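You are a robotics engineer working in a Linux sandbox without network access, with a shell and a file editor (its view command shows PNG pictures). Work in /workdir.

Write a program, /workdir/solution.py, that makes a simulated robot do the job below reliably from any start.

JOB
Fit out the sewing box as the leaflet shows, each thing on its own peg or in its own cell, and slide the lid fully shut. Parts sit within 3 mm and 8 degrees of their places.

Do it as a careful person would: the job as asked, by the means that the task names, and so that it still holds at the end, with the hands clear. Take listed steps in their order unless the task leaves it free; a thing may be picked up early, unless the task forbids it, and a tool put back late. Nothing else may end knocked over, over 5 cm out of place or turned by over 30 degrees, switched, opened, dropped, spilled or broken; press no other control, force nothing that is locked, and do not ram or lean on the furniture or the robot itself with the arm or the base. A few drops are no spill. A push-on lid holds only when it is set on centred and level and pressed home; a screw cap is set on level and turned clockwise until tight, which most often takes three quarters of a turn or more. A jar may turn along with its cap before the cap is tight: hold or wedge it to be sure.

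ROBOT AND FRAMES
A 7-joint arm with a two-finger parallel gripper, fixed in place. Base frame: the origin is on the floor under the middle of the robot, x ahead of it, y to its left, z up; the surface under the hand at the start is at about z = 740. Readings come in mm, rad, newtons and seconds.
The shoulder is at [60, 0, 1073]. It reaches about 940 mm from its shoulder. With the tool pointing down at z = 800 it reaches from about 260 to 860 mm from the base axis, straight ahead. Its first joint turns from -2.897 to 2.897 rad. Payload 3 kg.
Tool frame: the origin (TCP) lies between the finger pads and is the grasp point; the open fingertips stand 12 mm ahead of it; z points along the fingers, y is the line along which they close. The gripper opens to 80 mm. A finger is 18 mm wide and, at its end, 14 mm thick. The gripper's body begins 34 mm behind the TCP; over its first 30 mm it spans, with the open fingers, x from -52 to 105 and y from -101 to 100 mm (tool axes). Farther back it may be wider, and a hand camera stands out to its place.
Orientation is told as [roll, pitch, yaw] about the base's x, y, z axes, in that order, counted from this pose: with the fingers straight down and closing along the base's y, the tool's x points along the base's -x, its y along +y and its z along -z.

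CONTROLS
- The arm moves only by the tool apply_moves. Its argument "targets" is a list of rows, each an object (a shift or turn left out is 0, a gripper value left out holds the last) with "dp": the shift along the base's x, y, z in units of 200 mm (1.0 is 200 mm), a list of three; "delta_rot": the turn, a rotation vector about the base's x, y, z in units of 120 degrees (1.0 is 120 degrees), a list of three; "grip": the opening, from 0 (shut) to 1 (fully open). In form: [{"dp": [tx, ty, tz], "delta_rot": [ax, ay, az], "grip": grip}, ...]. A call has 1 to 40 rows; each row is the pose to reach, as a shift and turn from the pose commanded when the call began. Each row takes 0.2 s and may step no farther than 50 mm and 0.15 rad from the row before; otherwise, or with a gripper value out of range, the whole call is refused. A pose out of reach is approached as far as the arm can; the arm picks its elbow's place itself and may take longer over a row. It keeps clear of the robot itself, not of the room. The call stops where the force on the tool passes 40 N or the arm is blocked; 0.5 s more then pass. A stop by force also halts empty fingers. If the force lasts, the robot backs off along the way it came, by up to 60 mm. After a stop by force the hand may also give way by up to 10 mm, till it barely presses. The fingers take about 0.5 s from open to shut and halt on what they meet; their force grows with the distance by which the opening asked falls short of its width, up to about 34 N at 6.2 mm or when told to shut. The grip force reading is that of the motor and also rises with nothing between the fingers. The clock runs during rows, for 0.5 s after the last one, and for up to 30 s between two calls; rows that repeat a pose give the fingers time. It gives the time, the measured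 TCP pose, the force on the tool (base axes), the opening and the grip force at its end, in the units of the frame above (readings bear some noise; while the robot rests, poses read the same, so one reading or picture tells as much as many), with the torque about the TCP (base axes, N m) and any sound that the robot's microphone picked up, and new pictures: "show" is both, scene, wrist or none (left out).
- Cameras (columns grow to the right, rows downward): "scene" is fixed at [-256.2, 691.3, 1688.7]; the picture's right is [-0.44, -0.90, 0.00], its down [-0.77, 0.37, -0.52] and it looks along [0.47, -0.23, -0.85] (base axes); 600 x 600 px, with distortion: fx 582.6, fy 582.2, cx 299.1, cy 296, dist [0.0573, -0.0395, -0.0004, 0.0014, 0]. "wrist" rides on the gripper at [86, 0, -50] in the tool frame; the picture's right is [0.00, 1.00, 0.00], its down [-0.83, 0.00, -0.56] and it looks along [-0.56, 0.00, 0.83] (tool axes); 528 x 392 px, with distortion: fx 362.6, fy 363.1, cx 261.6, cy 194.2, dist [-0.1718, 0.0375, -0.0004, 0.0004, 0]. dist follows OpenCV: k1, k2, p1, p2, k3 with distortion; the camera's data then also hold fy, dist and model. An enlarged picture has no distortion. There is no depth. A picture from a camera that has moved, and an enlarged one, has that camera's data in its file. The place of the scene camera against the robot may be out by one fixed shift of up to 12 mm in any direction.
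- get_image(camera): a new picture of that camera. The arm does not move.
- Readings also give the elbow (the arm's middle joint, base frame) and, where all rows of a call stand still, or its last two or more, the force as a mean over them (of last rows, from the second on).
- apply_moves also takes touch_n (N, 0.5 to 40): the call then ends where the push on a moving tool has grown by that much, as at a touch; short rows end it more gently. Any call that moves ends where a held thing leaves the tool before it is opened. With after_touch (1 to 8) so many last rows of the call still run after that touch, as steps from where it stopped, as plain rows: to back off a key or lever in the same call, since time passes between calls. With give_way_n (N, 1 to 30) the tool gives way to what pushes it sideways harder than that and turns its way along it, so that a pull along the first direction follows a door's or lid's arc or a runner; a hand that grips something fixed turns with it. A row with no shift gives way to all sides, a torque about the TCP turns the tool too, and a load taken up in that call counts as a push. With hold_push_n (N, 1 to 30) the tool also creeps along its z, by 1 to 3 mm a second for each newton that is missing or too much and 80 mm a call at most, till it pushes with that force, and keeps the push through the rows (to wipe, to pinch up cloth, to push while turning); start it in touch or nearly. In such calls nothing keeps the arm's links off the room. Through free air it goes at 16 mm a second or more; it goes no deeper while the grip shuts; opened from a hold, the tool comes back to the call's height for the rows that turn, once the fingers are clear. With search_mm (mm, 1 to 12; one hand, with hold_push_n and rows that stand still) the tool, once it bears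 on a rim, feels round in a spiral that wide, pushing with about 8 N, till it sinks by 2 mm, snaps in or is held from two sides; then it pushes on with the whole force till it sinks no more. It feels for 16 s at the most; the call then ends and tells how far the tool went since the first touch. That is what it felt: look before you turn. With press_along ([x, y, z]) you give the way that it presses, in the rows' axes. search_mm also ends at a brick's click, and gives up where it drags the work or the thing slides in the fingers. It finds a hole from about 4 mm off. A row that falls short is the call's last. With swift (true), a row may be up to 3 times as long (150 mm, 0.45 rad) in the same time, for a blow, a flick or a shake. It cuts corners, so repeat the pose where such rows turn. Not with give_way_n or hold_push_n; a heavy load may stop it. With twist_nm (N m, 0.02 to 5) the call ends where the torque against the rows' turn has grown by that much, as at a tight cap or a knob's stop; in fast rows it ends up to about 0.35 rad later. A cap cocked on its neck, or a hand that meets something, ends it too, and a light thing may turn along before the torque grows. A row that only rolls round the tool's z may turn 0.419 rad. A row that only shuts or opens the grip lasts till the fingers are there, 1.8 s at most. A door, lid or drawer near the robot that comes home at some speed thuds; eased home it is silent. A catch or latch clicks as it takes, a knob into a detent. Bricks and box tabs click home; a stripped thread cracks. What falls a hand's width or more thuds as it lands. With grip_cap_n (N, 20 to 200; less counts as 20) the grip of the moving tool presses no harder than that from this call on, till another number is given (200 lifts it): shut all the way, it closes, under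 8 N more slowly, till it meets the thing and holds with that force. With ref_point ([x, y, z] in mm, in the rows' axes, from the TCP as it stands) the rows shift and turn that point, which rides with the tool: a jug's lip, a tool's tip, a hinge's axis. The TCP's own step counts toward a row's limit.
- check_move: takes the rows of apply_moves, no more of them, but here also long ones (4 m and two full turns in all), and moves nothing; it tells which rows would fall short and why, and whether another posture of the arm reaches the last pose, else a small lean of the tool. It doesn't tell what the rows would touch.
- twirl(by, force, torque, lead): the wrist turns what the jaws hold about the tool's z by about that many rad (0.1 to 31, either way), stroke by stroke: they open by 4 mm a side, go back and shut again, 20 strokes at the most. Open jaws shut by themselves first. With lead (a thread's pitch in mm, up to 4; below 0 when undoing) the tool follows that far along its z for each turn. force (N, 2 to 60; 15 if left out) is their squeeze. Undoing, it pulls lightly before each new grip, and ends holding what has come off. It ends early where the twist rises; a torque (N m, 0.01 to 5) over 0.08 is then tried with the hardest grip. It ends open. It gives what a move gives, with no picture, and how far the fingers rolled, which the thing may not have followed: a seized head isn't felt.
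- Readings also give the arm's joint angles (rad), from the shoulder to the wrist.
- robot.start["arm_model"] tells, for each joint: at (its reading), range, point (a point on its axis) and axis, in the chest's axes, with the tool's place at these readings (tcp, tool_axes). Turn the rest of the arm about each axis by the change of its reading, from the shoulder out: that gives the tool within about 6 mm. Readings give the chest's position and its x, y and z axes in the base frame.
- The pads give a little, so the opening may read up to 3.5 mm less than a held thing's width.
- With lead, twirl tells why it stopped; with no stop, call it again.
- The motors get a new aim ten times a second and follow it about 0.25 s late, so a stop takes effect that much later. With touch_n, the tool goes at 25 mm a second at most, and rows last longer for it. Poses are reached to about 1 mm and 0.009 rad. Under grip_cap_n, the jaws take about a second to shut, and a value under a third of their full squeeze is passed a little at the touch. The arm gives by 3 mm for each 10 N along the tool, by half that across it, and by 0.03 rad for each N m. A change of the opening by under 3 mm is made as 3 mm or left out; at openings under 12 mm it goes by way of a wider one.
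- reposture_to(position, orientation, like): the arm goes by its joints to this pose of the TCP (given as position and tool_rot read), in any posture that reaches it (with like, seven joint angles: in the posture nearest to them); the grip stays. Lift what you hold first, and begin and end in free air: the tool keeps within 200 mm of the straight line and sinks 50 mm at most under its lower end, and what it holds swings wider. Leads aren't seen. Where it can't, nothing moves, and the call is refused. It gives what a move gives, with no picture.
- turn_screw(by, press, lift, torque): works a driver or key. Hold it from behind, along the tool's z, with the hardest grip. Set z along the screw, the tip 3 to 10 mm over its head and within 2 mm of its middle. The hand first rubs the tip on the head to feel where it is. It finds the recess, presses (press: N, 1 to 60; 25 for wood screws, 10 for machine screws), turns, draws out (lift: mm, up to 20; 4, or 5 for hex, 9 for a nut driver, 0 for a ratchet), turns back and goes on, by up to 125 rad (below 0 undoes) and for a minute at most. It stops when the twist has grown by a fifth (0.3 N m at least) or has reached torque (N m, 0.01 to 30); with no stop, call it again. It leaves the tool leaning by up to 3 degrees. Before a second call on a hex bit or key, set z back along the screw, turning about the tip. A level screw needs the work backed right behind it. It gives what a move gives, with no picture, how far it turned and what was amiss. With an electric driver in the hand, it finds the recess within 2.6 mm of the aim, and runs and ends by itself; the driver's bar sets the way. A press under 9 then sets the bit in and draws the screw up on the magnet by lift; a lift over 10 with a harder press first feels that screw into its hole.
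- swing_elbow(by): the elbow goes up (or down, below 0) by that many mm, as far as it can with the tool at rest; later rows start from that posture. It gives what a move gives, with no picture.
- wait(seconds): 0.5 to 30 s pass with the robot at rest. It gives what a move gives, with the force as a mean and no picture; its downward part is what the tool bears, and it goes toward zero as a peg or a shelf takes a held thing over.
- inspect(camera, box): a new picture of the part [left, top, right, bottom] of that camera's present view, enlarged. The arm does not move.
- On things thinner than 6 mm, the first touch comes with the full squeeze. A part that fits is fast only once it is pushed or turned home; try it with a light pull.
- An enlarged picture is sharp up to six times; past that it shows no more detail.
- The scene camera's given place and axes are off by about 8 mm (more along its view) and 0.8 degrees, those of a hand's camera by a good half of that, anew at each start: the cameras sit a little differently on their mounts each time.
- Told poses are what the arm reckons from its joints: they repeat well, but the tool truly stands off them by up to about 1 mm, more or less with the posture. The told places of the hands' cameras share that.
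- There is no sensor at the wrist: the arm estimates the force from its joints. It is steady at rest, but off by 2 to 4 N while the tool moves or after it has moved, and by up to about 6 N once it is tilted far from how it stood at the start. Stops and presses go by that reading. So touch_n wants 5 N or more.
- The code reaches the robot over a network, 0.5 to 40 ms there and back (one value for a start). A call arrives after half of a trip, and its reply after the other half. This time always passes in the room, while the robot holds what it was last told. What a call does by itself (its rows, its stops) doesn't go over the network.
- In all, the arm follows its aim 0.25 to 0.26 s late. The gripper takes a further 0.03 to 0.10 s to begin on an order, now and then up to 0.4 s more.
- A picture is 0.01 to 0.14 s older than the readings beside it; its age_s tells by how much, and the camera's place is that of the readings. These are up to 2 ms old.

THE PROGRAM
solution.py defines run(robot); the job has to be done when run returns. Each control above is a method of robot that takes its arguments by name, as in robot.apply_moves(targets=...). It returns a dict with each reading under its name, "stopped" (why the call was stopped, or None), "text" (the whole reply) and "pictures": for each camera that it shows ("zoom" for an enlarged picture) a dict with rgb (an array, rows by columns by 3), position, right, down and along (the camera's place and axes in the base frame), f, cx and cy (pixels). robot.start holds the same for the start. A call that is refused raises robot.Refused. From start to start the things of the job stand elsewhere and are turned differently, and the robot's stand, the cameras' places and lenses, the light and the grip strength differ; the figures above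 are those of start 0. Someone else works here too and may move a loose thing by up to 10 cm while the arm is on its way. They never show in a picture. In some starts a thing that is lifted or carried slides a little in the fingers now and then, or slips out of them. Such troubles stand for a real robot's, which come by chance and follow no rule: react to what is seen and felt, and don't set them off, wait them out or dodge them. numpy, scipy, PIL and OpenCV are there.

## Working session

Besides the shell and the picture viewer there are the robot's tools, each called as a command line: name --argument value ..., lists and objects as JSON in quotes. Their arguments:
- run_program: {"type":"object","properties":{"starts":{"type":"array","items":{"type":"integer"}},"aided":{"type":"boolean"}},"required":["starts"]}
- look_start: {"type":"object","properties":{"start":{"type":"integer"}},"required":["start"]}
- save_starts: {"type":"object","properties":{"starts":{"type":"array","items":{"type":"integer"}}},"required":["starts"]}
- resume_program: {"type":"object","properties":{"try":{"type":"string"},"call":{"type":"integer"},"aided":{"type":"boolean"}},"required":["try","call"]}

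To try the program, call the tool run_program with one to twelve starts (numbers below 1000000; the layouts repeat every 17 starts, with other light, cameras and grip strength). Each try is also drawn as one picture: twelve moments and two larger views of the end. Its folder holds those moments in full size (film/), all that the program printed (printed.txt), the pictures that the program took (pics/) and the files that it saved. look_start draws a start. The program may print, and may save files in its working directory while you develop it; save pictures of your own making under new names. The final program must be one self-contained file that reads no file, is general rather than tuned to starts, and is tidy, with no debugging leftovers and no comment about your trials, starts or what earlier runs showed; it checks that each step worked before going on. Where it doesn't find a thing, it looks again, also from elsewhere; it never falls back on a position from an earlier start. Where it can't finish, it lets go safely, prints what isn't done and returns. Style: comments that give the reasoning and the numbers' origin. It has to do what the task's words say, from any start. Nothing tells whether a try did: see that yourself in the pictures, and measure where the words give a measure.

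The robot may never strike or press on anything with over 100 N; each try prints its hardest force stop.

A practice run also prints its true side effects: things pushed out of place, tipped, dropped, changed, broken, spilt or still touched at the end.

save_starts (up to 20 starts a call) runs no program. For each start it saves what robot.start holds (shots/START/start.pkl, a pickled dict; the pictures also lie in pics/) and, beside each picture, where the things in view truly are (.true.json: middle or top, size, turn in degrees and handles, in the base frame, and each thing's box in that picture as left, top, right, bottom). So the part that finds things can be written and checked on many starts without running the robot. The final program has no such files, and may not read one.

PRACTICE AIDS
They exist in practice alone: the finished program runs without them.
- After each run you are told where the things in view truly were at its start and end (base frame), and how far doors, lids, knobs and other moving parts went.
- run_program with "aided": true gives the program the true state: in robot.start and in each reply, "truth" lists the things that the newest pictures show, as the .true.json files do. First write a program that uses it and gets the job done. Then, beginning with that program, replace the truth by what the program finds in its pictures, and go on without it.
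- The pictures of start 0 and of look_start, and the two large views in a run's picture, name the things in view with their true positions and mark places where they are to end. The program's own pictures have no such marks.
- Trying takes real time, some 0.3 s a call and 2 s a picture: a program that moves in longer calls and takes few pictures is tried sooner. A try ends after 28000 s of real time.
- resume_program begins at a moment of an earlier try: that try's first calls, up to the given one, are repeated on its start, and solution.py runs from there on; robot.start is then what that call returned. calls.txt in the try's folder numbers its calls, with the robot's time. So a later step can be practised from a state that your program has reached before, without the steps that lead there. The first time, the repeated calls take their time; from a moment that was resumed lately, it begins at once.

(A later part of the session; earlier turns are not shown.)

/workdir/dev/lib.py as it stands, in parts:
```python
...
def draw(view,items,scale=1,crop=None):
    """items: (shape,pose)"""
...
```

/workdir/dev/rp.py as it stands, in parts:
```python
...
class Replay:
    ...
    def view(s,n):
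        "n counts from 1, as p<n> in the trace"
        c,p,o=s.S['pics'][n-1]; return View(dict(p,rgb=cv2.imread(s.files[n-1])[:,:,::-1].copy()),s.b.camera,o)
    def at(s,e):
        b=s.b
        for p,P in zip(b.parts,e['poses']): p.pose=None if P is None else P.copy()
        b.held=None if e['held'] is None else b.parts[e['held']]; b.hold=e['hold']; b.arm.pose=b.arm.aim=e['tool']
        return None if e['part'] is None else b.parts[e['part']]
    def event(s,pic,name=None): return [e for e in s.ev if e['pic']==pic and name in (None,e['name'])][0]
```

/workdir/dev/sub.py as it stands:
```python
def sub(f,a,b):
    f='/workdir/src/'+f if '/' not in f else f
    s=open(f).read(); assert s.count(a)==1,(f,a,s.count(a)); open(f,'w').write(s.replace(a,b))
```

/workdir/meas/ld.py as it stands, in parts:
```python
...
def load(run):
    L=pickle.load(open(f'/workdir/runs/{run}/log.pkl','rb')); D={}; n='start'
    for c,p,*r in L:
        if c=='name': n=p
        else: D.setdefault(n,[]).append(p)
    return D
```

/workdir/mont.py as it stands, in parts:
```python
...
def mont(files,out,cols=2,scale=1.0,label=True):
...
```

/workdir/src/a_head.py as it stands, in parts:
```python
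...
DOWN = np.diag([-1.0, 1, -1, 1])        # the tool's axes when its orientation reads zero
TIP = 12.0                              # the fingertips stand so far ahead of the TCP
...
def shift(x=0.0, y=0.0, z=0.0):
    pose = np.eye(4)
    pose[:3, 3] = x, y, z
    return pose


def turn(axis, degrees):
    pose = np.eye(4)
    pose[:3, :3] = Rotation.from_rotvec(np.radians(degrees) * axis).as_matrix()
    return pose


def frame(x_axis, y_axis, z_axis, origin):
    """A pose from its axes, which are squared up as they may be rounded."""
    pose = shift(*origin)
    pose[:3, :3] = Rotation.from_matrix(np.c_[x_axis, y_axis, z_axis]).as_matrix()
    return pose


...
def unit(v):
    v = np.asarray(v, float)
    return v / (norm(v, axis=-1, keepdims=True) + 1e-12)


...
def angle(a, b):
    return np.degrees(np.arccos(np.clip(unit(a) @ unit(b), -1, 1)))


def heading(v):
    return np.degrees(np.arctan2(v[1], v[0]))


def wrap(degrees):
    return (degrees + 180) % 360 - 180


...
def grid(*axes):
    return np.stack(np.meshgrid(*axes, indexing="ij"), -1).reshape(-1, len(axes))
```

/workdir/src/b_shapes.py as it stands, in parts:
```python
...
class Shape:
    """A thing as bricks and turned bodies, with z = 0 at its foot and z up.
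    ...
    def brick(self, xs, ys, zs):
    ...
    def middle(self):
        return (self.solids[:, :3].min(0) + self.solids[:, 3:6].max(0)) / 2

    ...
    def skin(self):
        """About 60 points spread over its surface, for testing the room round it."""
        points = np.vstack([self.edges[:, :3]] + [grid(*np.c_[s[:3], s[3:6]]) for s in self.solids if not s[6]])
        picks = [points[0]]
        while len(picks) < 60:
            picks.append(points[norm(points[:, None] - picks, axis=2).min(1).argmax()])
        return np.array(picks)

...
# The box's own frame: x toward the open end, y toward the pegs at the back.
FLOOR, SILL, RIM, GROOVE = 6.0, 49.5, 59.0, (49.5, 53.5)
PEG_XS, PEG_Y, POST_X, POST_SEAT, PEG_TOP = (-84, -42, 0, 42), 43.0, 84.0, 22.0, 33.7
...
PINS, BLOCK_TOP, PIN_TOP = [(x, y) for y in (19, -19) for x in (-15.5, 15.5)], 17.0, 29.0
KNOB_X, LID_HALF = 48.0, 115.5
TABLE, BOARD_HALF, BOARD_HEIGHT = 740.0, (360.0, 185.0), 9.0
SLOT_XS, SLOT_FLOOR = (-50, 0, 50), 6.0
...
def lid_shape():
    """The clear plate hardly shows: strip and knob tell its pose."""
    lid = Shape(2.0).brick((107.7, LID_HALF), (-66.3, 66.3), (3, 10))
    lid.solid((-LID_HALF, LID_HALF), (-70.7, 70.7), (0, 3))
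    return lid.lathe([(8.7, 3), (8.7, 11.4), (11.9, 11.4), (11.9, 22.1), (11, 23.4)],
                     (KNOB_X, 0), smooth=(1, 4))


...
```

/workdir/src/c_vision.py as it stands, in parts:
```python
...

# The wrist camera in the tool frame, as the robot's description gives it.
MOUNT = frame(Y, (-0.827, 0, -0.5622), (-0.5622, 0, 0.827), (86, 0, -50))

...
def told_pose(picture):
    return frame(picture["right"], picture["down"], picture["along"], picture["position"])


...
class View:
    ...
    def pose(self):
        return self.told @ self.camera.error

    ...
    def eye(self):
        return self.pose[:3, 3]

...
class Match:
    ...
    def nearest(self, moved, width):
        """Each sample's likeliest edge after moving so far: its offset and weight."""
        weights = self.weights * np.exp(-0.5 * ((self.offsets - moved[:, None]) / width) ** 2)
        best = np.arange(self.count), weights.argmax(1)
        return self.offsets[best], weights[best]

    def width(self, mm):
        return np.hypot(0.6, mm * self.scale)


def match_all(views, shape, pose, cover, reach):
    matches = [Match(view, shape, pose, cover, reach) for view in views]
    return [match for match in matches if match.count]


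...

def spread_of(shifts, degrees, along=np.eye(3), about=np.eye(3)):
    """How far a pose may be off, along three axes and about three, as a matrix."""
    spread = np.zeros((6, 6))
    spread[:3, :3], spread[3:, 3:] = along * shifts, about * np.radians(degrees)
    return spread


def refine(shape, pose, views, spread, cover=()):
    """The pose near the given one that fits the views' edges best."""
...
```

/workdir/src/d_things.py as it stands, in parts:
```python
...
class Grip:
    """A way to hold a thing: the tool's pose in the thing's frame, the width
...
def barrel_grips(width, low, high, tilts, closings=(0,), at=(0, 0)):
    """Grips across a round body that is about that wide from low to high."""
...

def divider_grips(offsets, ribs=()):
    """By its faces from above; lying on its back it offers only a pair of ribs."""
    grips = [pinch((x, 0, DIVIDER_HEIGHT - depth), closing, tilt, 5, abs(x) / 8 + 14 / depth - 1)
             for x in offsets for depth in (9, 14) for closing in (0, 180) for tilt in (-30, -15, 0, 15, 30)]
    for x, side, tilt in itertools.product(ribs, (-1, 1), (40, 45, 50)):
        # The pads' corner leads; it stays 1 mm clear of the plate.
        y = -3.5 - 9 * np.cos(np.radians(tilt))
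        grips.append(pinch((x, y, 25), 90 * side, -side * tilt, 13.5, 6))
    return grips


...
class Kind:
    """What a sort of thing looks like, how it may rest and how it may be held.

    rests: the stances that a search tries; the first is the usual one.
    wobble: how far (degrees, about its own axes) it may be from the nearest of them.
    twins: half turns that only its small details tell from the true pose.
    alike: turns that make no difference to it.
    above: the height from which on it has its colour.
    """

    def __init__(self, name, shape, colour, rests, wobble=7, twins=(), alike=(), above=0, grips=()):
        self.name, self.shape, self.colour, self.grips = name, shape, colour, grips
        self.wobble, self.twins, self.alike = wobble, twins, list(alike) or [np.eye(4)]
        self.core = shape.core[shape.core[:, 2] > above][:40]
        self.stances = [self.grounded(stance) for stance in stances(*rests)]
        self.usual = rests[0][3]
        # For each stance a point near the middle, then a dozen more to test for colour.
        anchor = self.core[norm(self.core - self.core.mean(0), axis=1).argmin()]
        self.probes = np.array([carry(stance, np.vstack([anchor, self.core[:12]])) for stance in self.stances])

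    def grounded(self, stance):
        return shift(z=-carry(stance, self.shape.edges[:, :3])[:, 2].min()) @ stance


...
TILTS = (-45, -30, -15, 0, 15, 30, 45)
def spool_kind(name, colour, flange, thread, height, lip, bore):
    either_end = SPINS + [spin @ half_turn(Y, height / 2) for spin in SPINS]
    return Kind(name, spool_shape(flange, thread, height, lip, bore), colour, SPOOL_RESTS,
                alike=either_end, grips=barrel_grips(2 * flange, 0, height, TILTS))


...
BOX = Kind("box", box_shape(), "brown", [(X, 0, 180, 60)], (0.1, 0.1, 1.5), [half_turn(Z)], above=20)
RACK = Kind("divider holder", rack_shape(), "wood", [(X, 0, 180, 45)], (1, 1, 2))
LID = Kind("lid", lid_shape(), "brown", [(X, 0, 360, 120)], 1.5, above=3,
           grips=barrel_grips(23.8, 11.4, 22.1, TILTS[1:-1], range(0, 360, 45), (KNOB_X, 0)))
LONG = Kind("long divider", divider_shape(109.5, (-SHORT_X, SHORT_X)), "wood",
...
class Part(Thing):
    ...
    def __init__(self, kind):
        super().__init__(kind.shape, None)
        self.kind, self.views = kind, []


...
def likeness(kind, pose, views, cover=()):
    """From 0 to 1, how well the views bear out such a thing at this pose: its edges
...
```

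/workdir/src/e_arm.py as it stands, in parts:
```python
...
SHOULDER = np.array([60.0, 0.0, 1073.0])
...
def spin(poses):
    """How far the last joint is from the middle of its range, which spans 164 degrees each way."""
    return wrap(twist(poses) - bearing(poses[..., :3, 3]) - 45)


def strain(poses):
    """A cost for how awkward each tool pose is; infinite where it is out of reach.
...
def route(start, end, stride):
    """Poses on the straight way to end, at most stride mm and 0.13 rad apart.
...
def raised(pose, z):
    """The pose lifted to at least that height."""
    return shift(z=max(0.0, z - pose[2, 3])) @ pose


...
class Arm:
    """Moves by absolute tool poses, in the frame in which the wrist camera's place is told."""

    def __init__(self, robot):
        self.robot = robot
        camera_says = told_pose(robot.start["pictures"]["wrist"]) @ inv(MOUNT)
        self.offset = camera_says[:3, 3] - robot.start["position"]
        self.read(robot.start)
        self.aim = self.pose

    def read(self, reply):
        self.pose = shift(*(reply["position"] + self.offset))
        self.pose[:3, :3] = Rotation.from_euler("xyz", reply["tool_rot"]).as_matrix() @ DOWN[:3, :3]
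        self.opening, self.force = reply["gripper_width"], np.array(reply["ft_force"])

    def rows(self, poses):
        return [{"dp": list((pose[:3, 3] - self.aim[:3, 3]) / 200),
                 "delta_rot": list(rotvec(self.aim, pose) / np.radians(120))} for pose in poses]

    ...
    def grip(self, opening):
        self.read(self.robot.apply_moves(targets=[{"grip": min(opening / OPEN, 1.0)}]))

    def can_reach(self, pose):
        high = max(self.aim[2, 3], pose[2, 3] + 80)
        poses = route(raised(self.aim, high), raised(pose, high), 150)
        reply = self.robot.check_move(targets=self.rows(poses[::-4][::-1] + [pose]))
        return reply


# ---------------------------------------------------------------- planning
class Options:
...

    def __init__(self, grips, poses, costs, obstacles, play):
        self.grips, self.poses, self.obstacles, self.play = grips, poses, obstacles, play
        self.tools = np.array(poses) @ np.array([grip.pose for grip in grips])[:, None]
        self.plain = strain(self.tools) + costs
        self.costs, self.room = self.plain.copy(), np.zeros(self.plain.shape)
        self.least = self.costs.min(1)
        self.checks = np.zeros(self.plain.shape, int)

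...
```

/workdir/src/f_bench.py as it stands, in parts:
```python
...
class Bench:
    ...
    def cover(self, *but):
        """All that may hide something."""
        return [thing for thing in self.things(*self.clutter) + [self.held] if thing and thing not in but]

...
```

View /workdir/v/a.png

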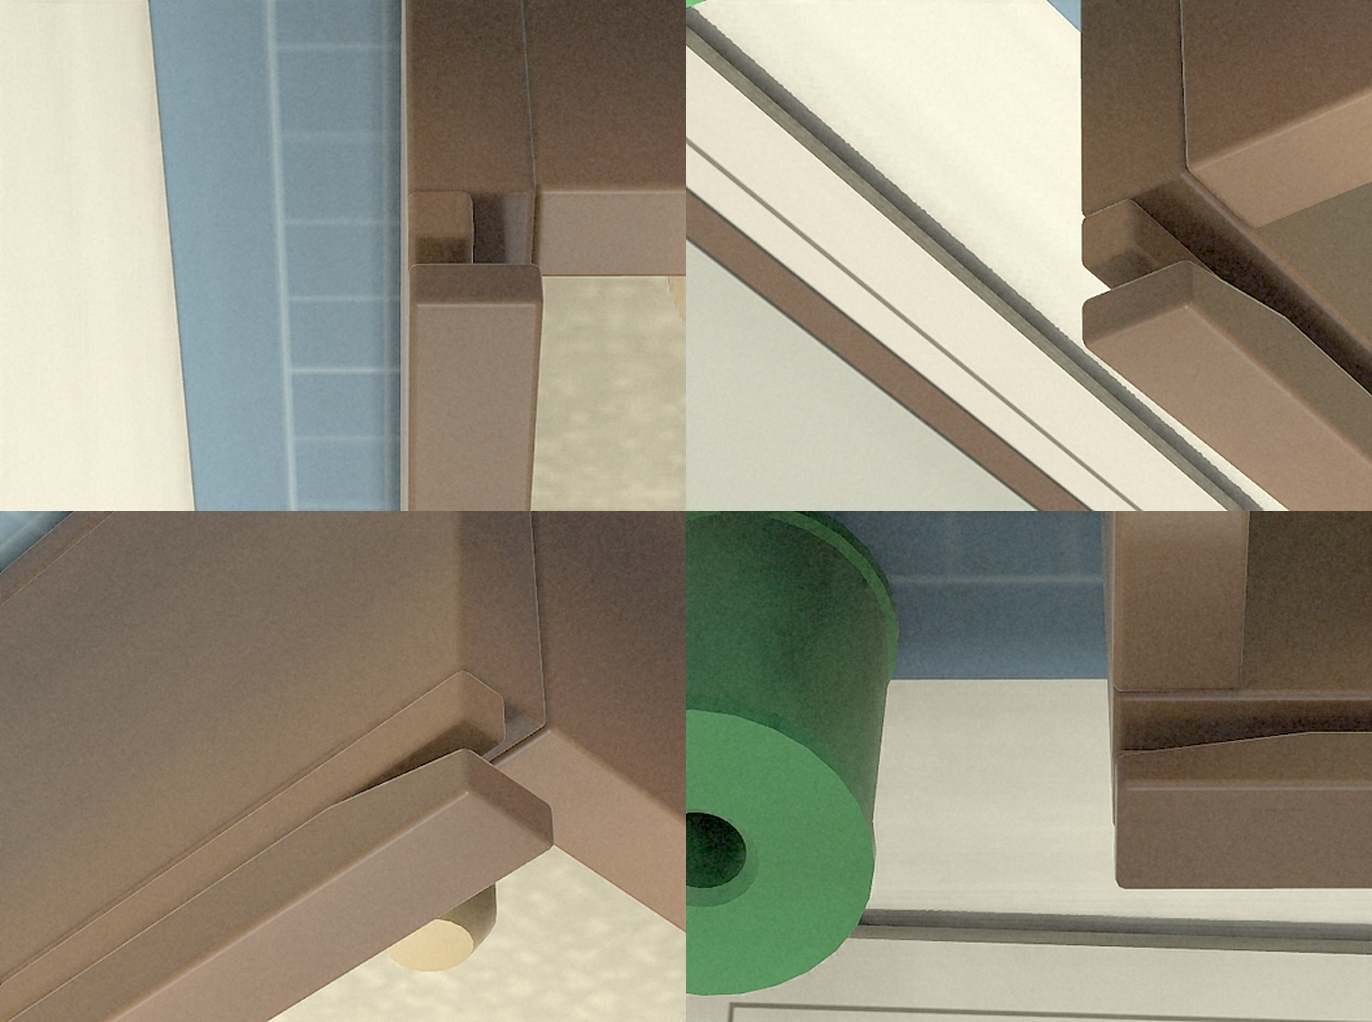

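```bash
cd /workdir/dev && cat > u2.py <<'E'
from rp import *
r=Replay('012'); b=r.b
ims=[]
for n,en in ((125,126),(126,126),(127,126),(128,128),(129,130),(130,130)):
    e=r.event(en); part=r.at(e); v=r.view(n); ims.append(draw(v,[],crop=(part.middle,45,400)))
for n,en in ((83,83),(84,112),(85,112)):
    e=r.event(en); r.at(e); v=r.view(n); ims.append(draw(v,[],crop=(b.parts[11].middle+[0,0,20],60,400)))
mont(ims,'/workdir/v/a.png',3)
E
OMP_NUM_THREADS=1 python3 u2.py
```

```text
(no output)
```

View /workdir/v/a.png

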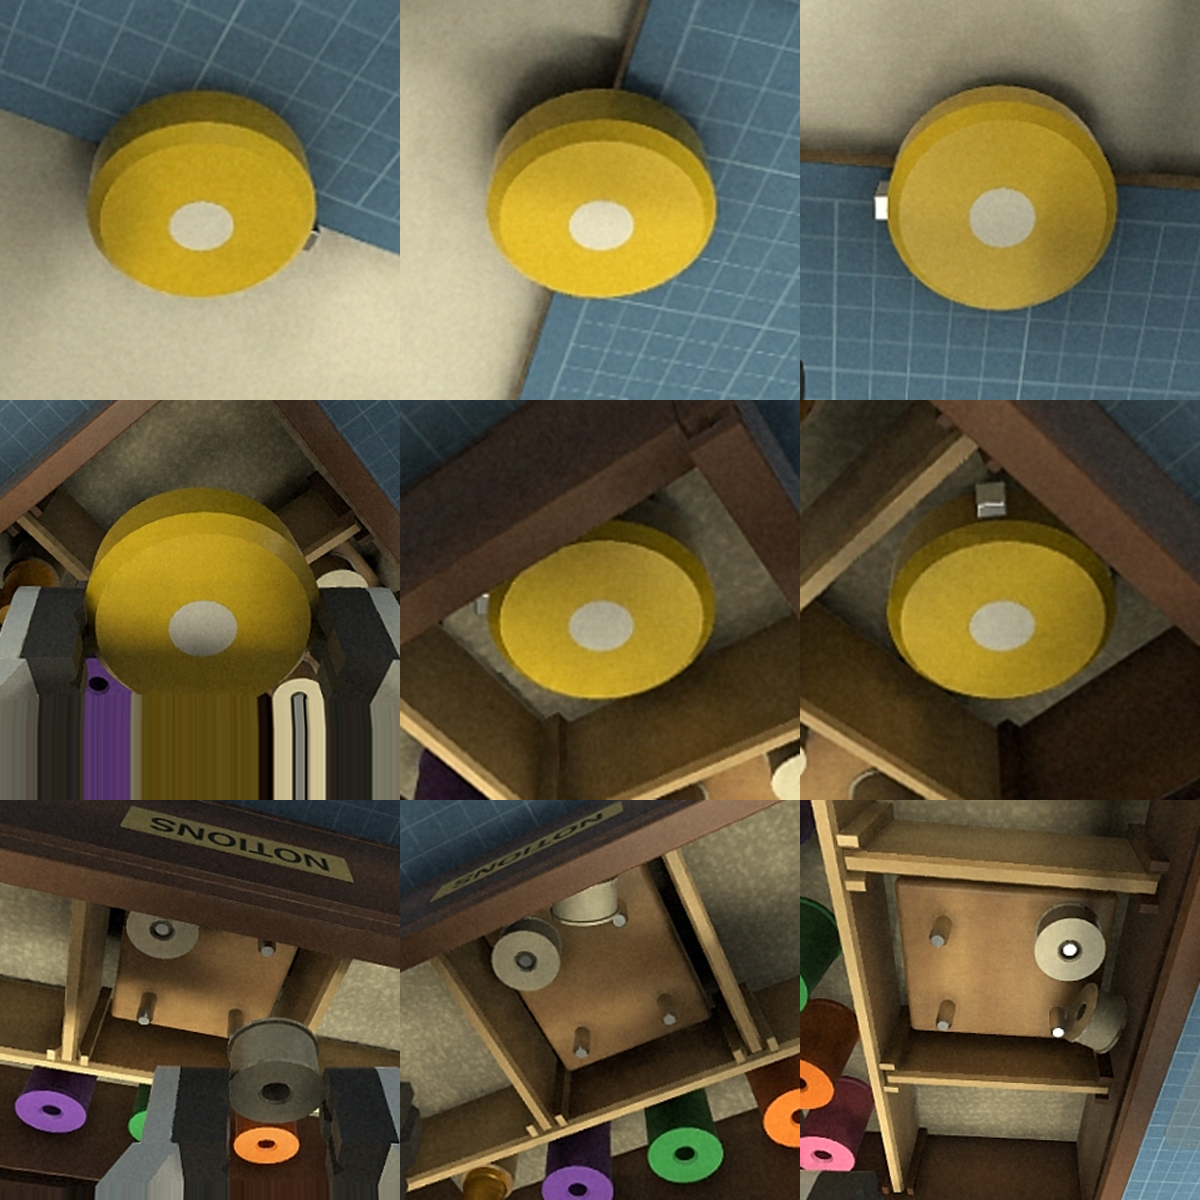

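```bash
cd /workdir/dev && cat > u3.py <<'E'
from rp import *
r=Replay('012'); b=r.b
for e in r.ev:
    if e['name']=='hold' and e['pic'] in (18,24,36,60,66,83,122,128,134):
        part=r.at(e); V=[r.view(e['pic'])]; cover=b.cover(b.box); out=[]
        for d in ((0,0),(2,0),(4,0),(8,0),(30,0),(0,2),(0,4),(0,8),(0,40),(40,40)):
            P=refine(BOX.shape,b.box.pose@shift(*d),V,spread_of((1,1,.1),(.02,.02,.3)),cover); D=inv(b.box.pose)@P
            out.append(f"{likeness(BOX,P,V,cover):.2f}/{norm(D[:2,3]):.1f}")
        print(e['pic'],' '.join(out))
TAB=Shape(1.0).brick((24.5,28.3),(-3,3),(5,13))
def scan(part,views):
    sc=[]
    for yaw in range(0,360,3):
        ms=match_all(views,TAB,part.pose@turn(Z,yaw),[part],1.0)
        w=np.concatenate([m.nearest(np.zeros(m.count),m.width(0.3))[1] for m in ms]+[np.zeros(0)])
        sc.append(w.sum()/(len(w)+30))
    sc=np.array(sc); o=np.argsort(-sc)[:6]
    print([(round(wrap(heading((part.pose@turn(Z,3*i))[:3,0]))),round(sc[i],2)) for i in o])
part=r.at(r.event(126)); t=time.time()
for ns in ((125,126),(125,126,127),(127,)): scan(part,[r.view(n) for n in ns])
print(time.time()-t)
part=r.at(r.event(130)); scan(part,[r.view(129),r.view(130)])
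E
OMP_NUM_THREADS=1 python3 u3.py
```

```text
18 0.82/0.1 0.82/0.1 0.58/3.9 0.50/8.5 0.45/29.8 0.73/0.3 0.17/4.1 0.28/7.9 0.04/40.2 0.03/56.4
24 0.62/0.2 0.62/0.2 0.33/4.4 0.35/7.6 0.28/29.5 0.60/0.4 0.33/3.8 0.38/8.1 0.15/39.4 0.05/57.0
36 0.70/0.7 0.69/0.8 0.39/4.1 0.36/7.4 0.30/29.6 0.70/0.7 0.32/3.6 0.35/7.9 0.20/40.2 0.15/56.5
60 0.66/0.1 0.66/0.1 0.35/4.9 0.40/7.9 0.21/30.5 0.66/0.2 0.61/0.5 0.34/8.5 0.18/40.2 0.05/56.5
66 0.59/0.1 0.59/0.1 0.26/3.4 0.34/7.8 0.18/30.5 0.48/2.2 0.42/4.3 0.50/7.8 0.15/40.5 0.02/56.8
83 0.56/0.6 0.33/2.6 0.29/3.9 0.40/7.2 0.23/29.8 0.40/1.8 0.29/3.5 0.40/8.2 0.11/40.7 0.04/57.0
122 0.75/0.6 0.75/0.6 0.52/3.5 0.46/8.4 0.39/31.2 0.42/1.1 0.30/3.7 0.32/7.9 0.14/39.9 0.06/56.8
128 0.58/0.3 0.31/1.9 0.28/3.3 0.27/8.3 0.16/29.8 0.32/1.8 0.21/3.9 0.23/8.0 0.17/40.3 0.01/56.1
134 0.63/0.3 0.63/0.3 0.36/4.0 0.36/8.4 0.28/29.6 0.63/0.2 0.42/4.2 0.42/8.8 0.28/39.6 0.08/56.0
[(-75, np.float64(0.16)), (-72, np.float64(0.16)), (-78, np.float64(0.13)), (-63, np.float64(0.12)), (51, np.float64(0.12)), (48, np.float64(0.11))]
[(-75, np.float64(0.18)), (51, np.float64(0.16)), (-72, np.float64(0.15)), (-78, np.float64(0.14)), (-96, np.float64(0.13)), (-81, np.float64(0.13))]
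[(-96, np.float64(0.17)), (-93, np.float64(0.16)), (-87, np.float64(0.16)), (-75, np.float64(0.14)), (0, np.float64(0.13)), (-90, np.float64(0.12))]
1.2529256343841553
[(6, np.float64(0.28)), (18, np.float64(0.22)), (3, np.float64(0.14)), (21, np.float64(0.13)), (-9, np.float64(0.13)), (-108, np.float64(0.12))]
```

```bash
cd /workdir/dev && cat > u4.py <<'E'
from rp import *
r=Replay('012'); b=r.b
for n in (99,100,101,102,103):
    T=r.view(n).tool; ahead=T[:3,2]; w=T[:3,3]-207*ahead-SHOULDER
    print(n,T[:3,3],'reach',norm(w-88*unit(w-(w@ahead)*ahead)),'strain',strain(T),'spin',spin(T),'tilt',angle(ahead,-Z), 'roll',T[2,1])
E
OMP_NUM_THREADS=1 python3 u4.py; python3 - <<'E'
import pickle
s=pickle.load(open('/workdir/shots/0/start.pkl','rb')); print(s['arm_model']); print(s.keys())
E
```

```text
99 [ 633.92  364.64 1026.88] reach 686.6370664050236 strain 2.514489153260854 spin -31.850371286776607 tilt 19.22073434499029 roll 0.002049465640173304
100 [483.16 155.15 837.46] reach 347.0704836508578 strain 0.044094071459647353 spin -25.417624339699245 tilt 5.240313154806089 roll -0.0026214263106192075
101 [496.92 153.41 838.3 ] reach 379.2991287432154 strain 0.04022062122125814 spin 55.53398008508012 tilt 5.00861740467809 roll -0.0019037562101278387
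102 [228.78 802.35 858.76] reach 718.842427792137 strain inf spin -74.14124282070124 tilt 13.119954531361827 roll -0.15380780565942748
103 [227.91 802.63 858.17] reach 718.8206461540136 strain inf spin -74.5628096472885 tilt 13.189826171559657 roll -0.1531208953426749
{'at': [0.67614, -0.14469, 0.02793, 2.18027, 0.00436, 1.10654, 0.7018], 'range': [[-2.86234, 2.86234], [-1.72788, 1.72788], [-2.86234, 2.86234], [0.10472, 3.03687], [-2.86234, 2.86234], [-0.57596, 3.12414], [-3.64774, 2.07694]], 'point': [[60.0, 0.0, 0.0], [60.0, 0.0, 0.0], [24.5, -28.5, 312.7], [86.7, 24.4, 324.6], [376.8, 270.1, 226.2], [376.8, 270.1, 226.2], [444.0, 326.9, 119.2]], 'axis': [[0.0, 0.0, 1.0], [-0.6258, 0.78, 0.0], [-0.1125, -0.0903, 0.9895], [-0.6472, 0.7623, -0.004], [0.6827, 0.5772, -0.4482], [-0.6457, 0.7636, -0.0001], [-0.0003, -0.0004, -1.0]], 'slides': [False, False, False, False, False, False, False], 'tcp': [443.9, 326.9, 19.2], 'tool_axes': [[-1.0, -0.0001, 0.0003], [-0.0001, 1.0, -0.0004], [-0.0003, -0.0004, -1.0]]}
dict_keys(['stopped', 'text', 'clock', 'position', 'tool_rot', 'ft_force', 'ft_torque', 'gripper_width', 'grip_force', 'joint angles', 'elbow', 'chest position', 'chest axes', 'pictures', 'arm_model'])
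```

```bash
cd /workdir/dev && cat > p1.py <<'E'
from sub import sub
# ---- vision
sub('c_vision.py','''# The wrist camera in the tool frame, as the robot's description gives it.
MOUNT = frame(Y, (-0.827, 0, -0.5622), (-0.5622, 0, 0.827), (86, 0, -50))''','''# The wrist camera in the tool frame, from its told place beside the TCP's reading.
MOUNT = frame(Y, (-0.827, 0, -0.5622), (-0.5622, 0, 0.827), (86.2, 0, -50.5))''')
sub('c_vision.py','''def spread_of(shifts, degrees, along=np.eye(3), about=np.eye(3)):
    """How far a pose may be off, along three axes and about three, as a matrix."""
    spread = np.zeros((6, 6))
    spread[:3, :3], spread[3:, 3:] = along * shifts, about * np.radians(degrees)
    return spread
''','''def spread_of(shifts, degrees, along=np.eye(3), about=np.eye(3), lever=np.zeros(3)):
    """How far a pose may be off, along three axes and about three, as a matrix.
    The lever runs from the point that the thing turns about to its middle."""
    spread = np.zeros((6, 6))
    spread[:3, :3], spread[3:, 3:] = along * shifts, about * np.radians(degrees)
    spread[:3, 3:] = np.cross(spread[3:, 3:].T, lever).T
    return spread
''')
# ---- shapes
sub('b_shapes.py','''KNOB_X, LID_HALF = 48.0, 115.5
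''','''KNOB_X, LID_HALF, MOUTH_X, GROOVE_LENGTH = 48.0, 115.5, 118.0, 232.0
''')
sub('b_shapes.py','''FLOOR, SILL, RIM, GROOVE = 6.0, 49.5, 59.0, (49.5, 53.5)''','''FLOOR, SILL, RIM = 6.0, 49.5, 59.0''')
sub('b_shapes.py','''        points = np.vstack([self.edges[:, :3]] + [grid(*np.c_[s[:3], s[3:6]]) for s in self.solids if not s[6]])
''','''        bricks = [grid(*np.linspace(s[:3], s[3:6], 3).T) for s in self.solids if not s[6]]
        points = np.vstack([self.edges[:, :3], *bricks])
''')
# ---- things
sub('d_things.py','''def divider_grips(''','''def end_grips(radius, height):
    """Grips on the two flat ends of a spool, to get a lying one out of a tight spot."""
    return [Grip(shift(radius - depth, 0, height / 2) @ turn(Y, 90) @ turn(Z, 90) @ DOWN @ shift(z=-TIP),
                 height, 24 / depth) for depth in (4, 6, 9, 13)]


def divider_grips(''')
sub('d_things.py','''    above: the height from which on it has its colour.
''','''    above: the height from which on it has its colour.
''')
sub('d_things.py','''        self.usual = rests[0][3]
''','''        self.usual = rests[0][3]
        self.is_round = self.usual == 1
''')
sub('d_things.py','''                alike=either_end, grips=barrel_grips(2 * flange, 0, height, TILTS))''','''                alike=either_end, grips=barrel_grips(2 * flange, 0, height, TILTS) + end_grips(flange, height))''')
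sub('d_things.py','''LID = Kind("lid", lid_shape(), "brown", [(X, 0, 360, 120)], 1.5, above=3,
           grips=barrel_grips(23.8, 11.4, 22.1, TILTS[1:-1], range(0, 360, 45), (KNOB_X, 0)))''','''# The knob is off the lid's middle: only pads before and behind it keep the nose from sinking.
LID = Kind("lid", lid_shape(), "brown", [(X, 0, 360, 120)], 1.5, above=3,
           grips=barrel_grips(23.8, 11.4, 22.1, TILTS[1:-1], (90, 270), (KNOB_X, 0)))''')
sub('d_things.py','''        self.kind, self.views = kind, []''','''        self.kind = kind''')
# ---- arm
sub('e_arm.py','''
    def can_reach(self, pose):
        high = max(self.aim[2, 3], pose[2, 3] + 80)
        poses = route(raised(self.aim, high), raised(pose, high), 150)
        reply = self.robot.check_move(targets=self.rows(poses[::-4][::-1] + [pose]))
        return reply
''','')
sub('e_arm.py','''    """Moves by absolute tool poses, in the frame in which the wrist camera's place is told."""

    def __init__(self, robot):
        self.robot = robot
        camera_says = told_pose(robot.start["pictures"]["wrist"]) @ inv(MOUNT)
        self.offset = camera_says[:3, 3] - robot.start["position"]
''','''    """Moves by absolute tool poses, in the frame in which the wrist camera's place is told."""

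    def __init__(self, robot):
        self.robot = robot
        camera_says = told_pose(robot.start["pictures"]["wrist"]) @ inv(MOUNT)
        self.offset = camera_says[:3, 3] - robot.start["position"]
''')
sub('e_arm.py','''    def __init__(self, grips, poses, costs, obstacles, play):
        self.grips, self.poses, self.obstacles, self.play = grips, poses, obstacles, play
        self.tools = np.array(poses) @ np.array([grip.pose for grip in grips])[:, None]
        self.plain = strain(self.tools) + costs
''','''    def __init__(self, grips, poses, costs, obstacles, play, shunned=()):
        self.grips, self.obstacles, self.play = grips, obstacles, play
        self.tools = np.array(poses) @ np.array([grip.pose for grip in grips])[:, None]
        self.plain = strain(self.tools) + costs
        for tool in shunned:
            apart = abs(self.tools - tool)
            self.plain += 4 * ((apart[..., :3, :3].max((2, 3)) < 0.2) & (apart[..., :3, 3].max(2) < 15))
''')
E
python3 p1.py; grep -n "offset" ../runs/012_start0/trace.txt | head -2; grep -n "GROOVE\|SLOT_" ../src/*.py
```

```text
2:[76s p14] stock box [352.4 571.3 747.9] offset [ 0.6  0.4 -1.3] leaflet 1 missing []
../src/b_shapes.py:184:KNOB_X, LID_HALF, MOUTH_X, GROOVE_LENGTH = 48.0, 115.5, 118.0, 232.0
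../src/b_shapes.py:186:SLOT_XS, SLOT_FLOOR = (-50, 0, 50), 6.0
../src/b_shapes.py:247:    ends = [-70] + [x + side * 3.4 for x in SLOT_XS for side in (-1, 1)] + [70]
../src/b_shapes.py:250:    return rack.solid((-70, 70), (-22, 22), (0, SLOT_FLOOR))
```

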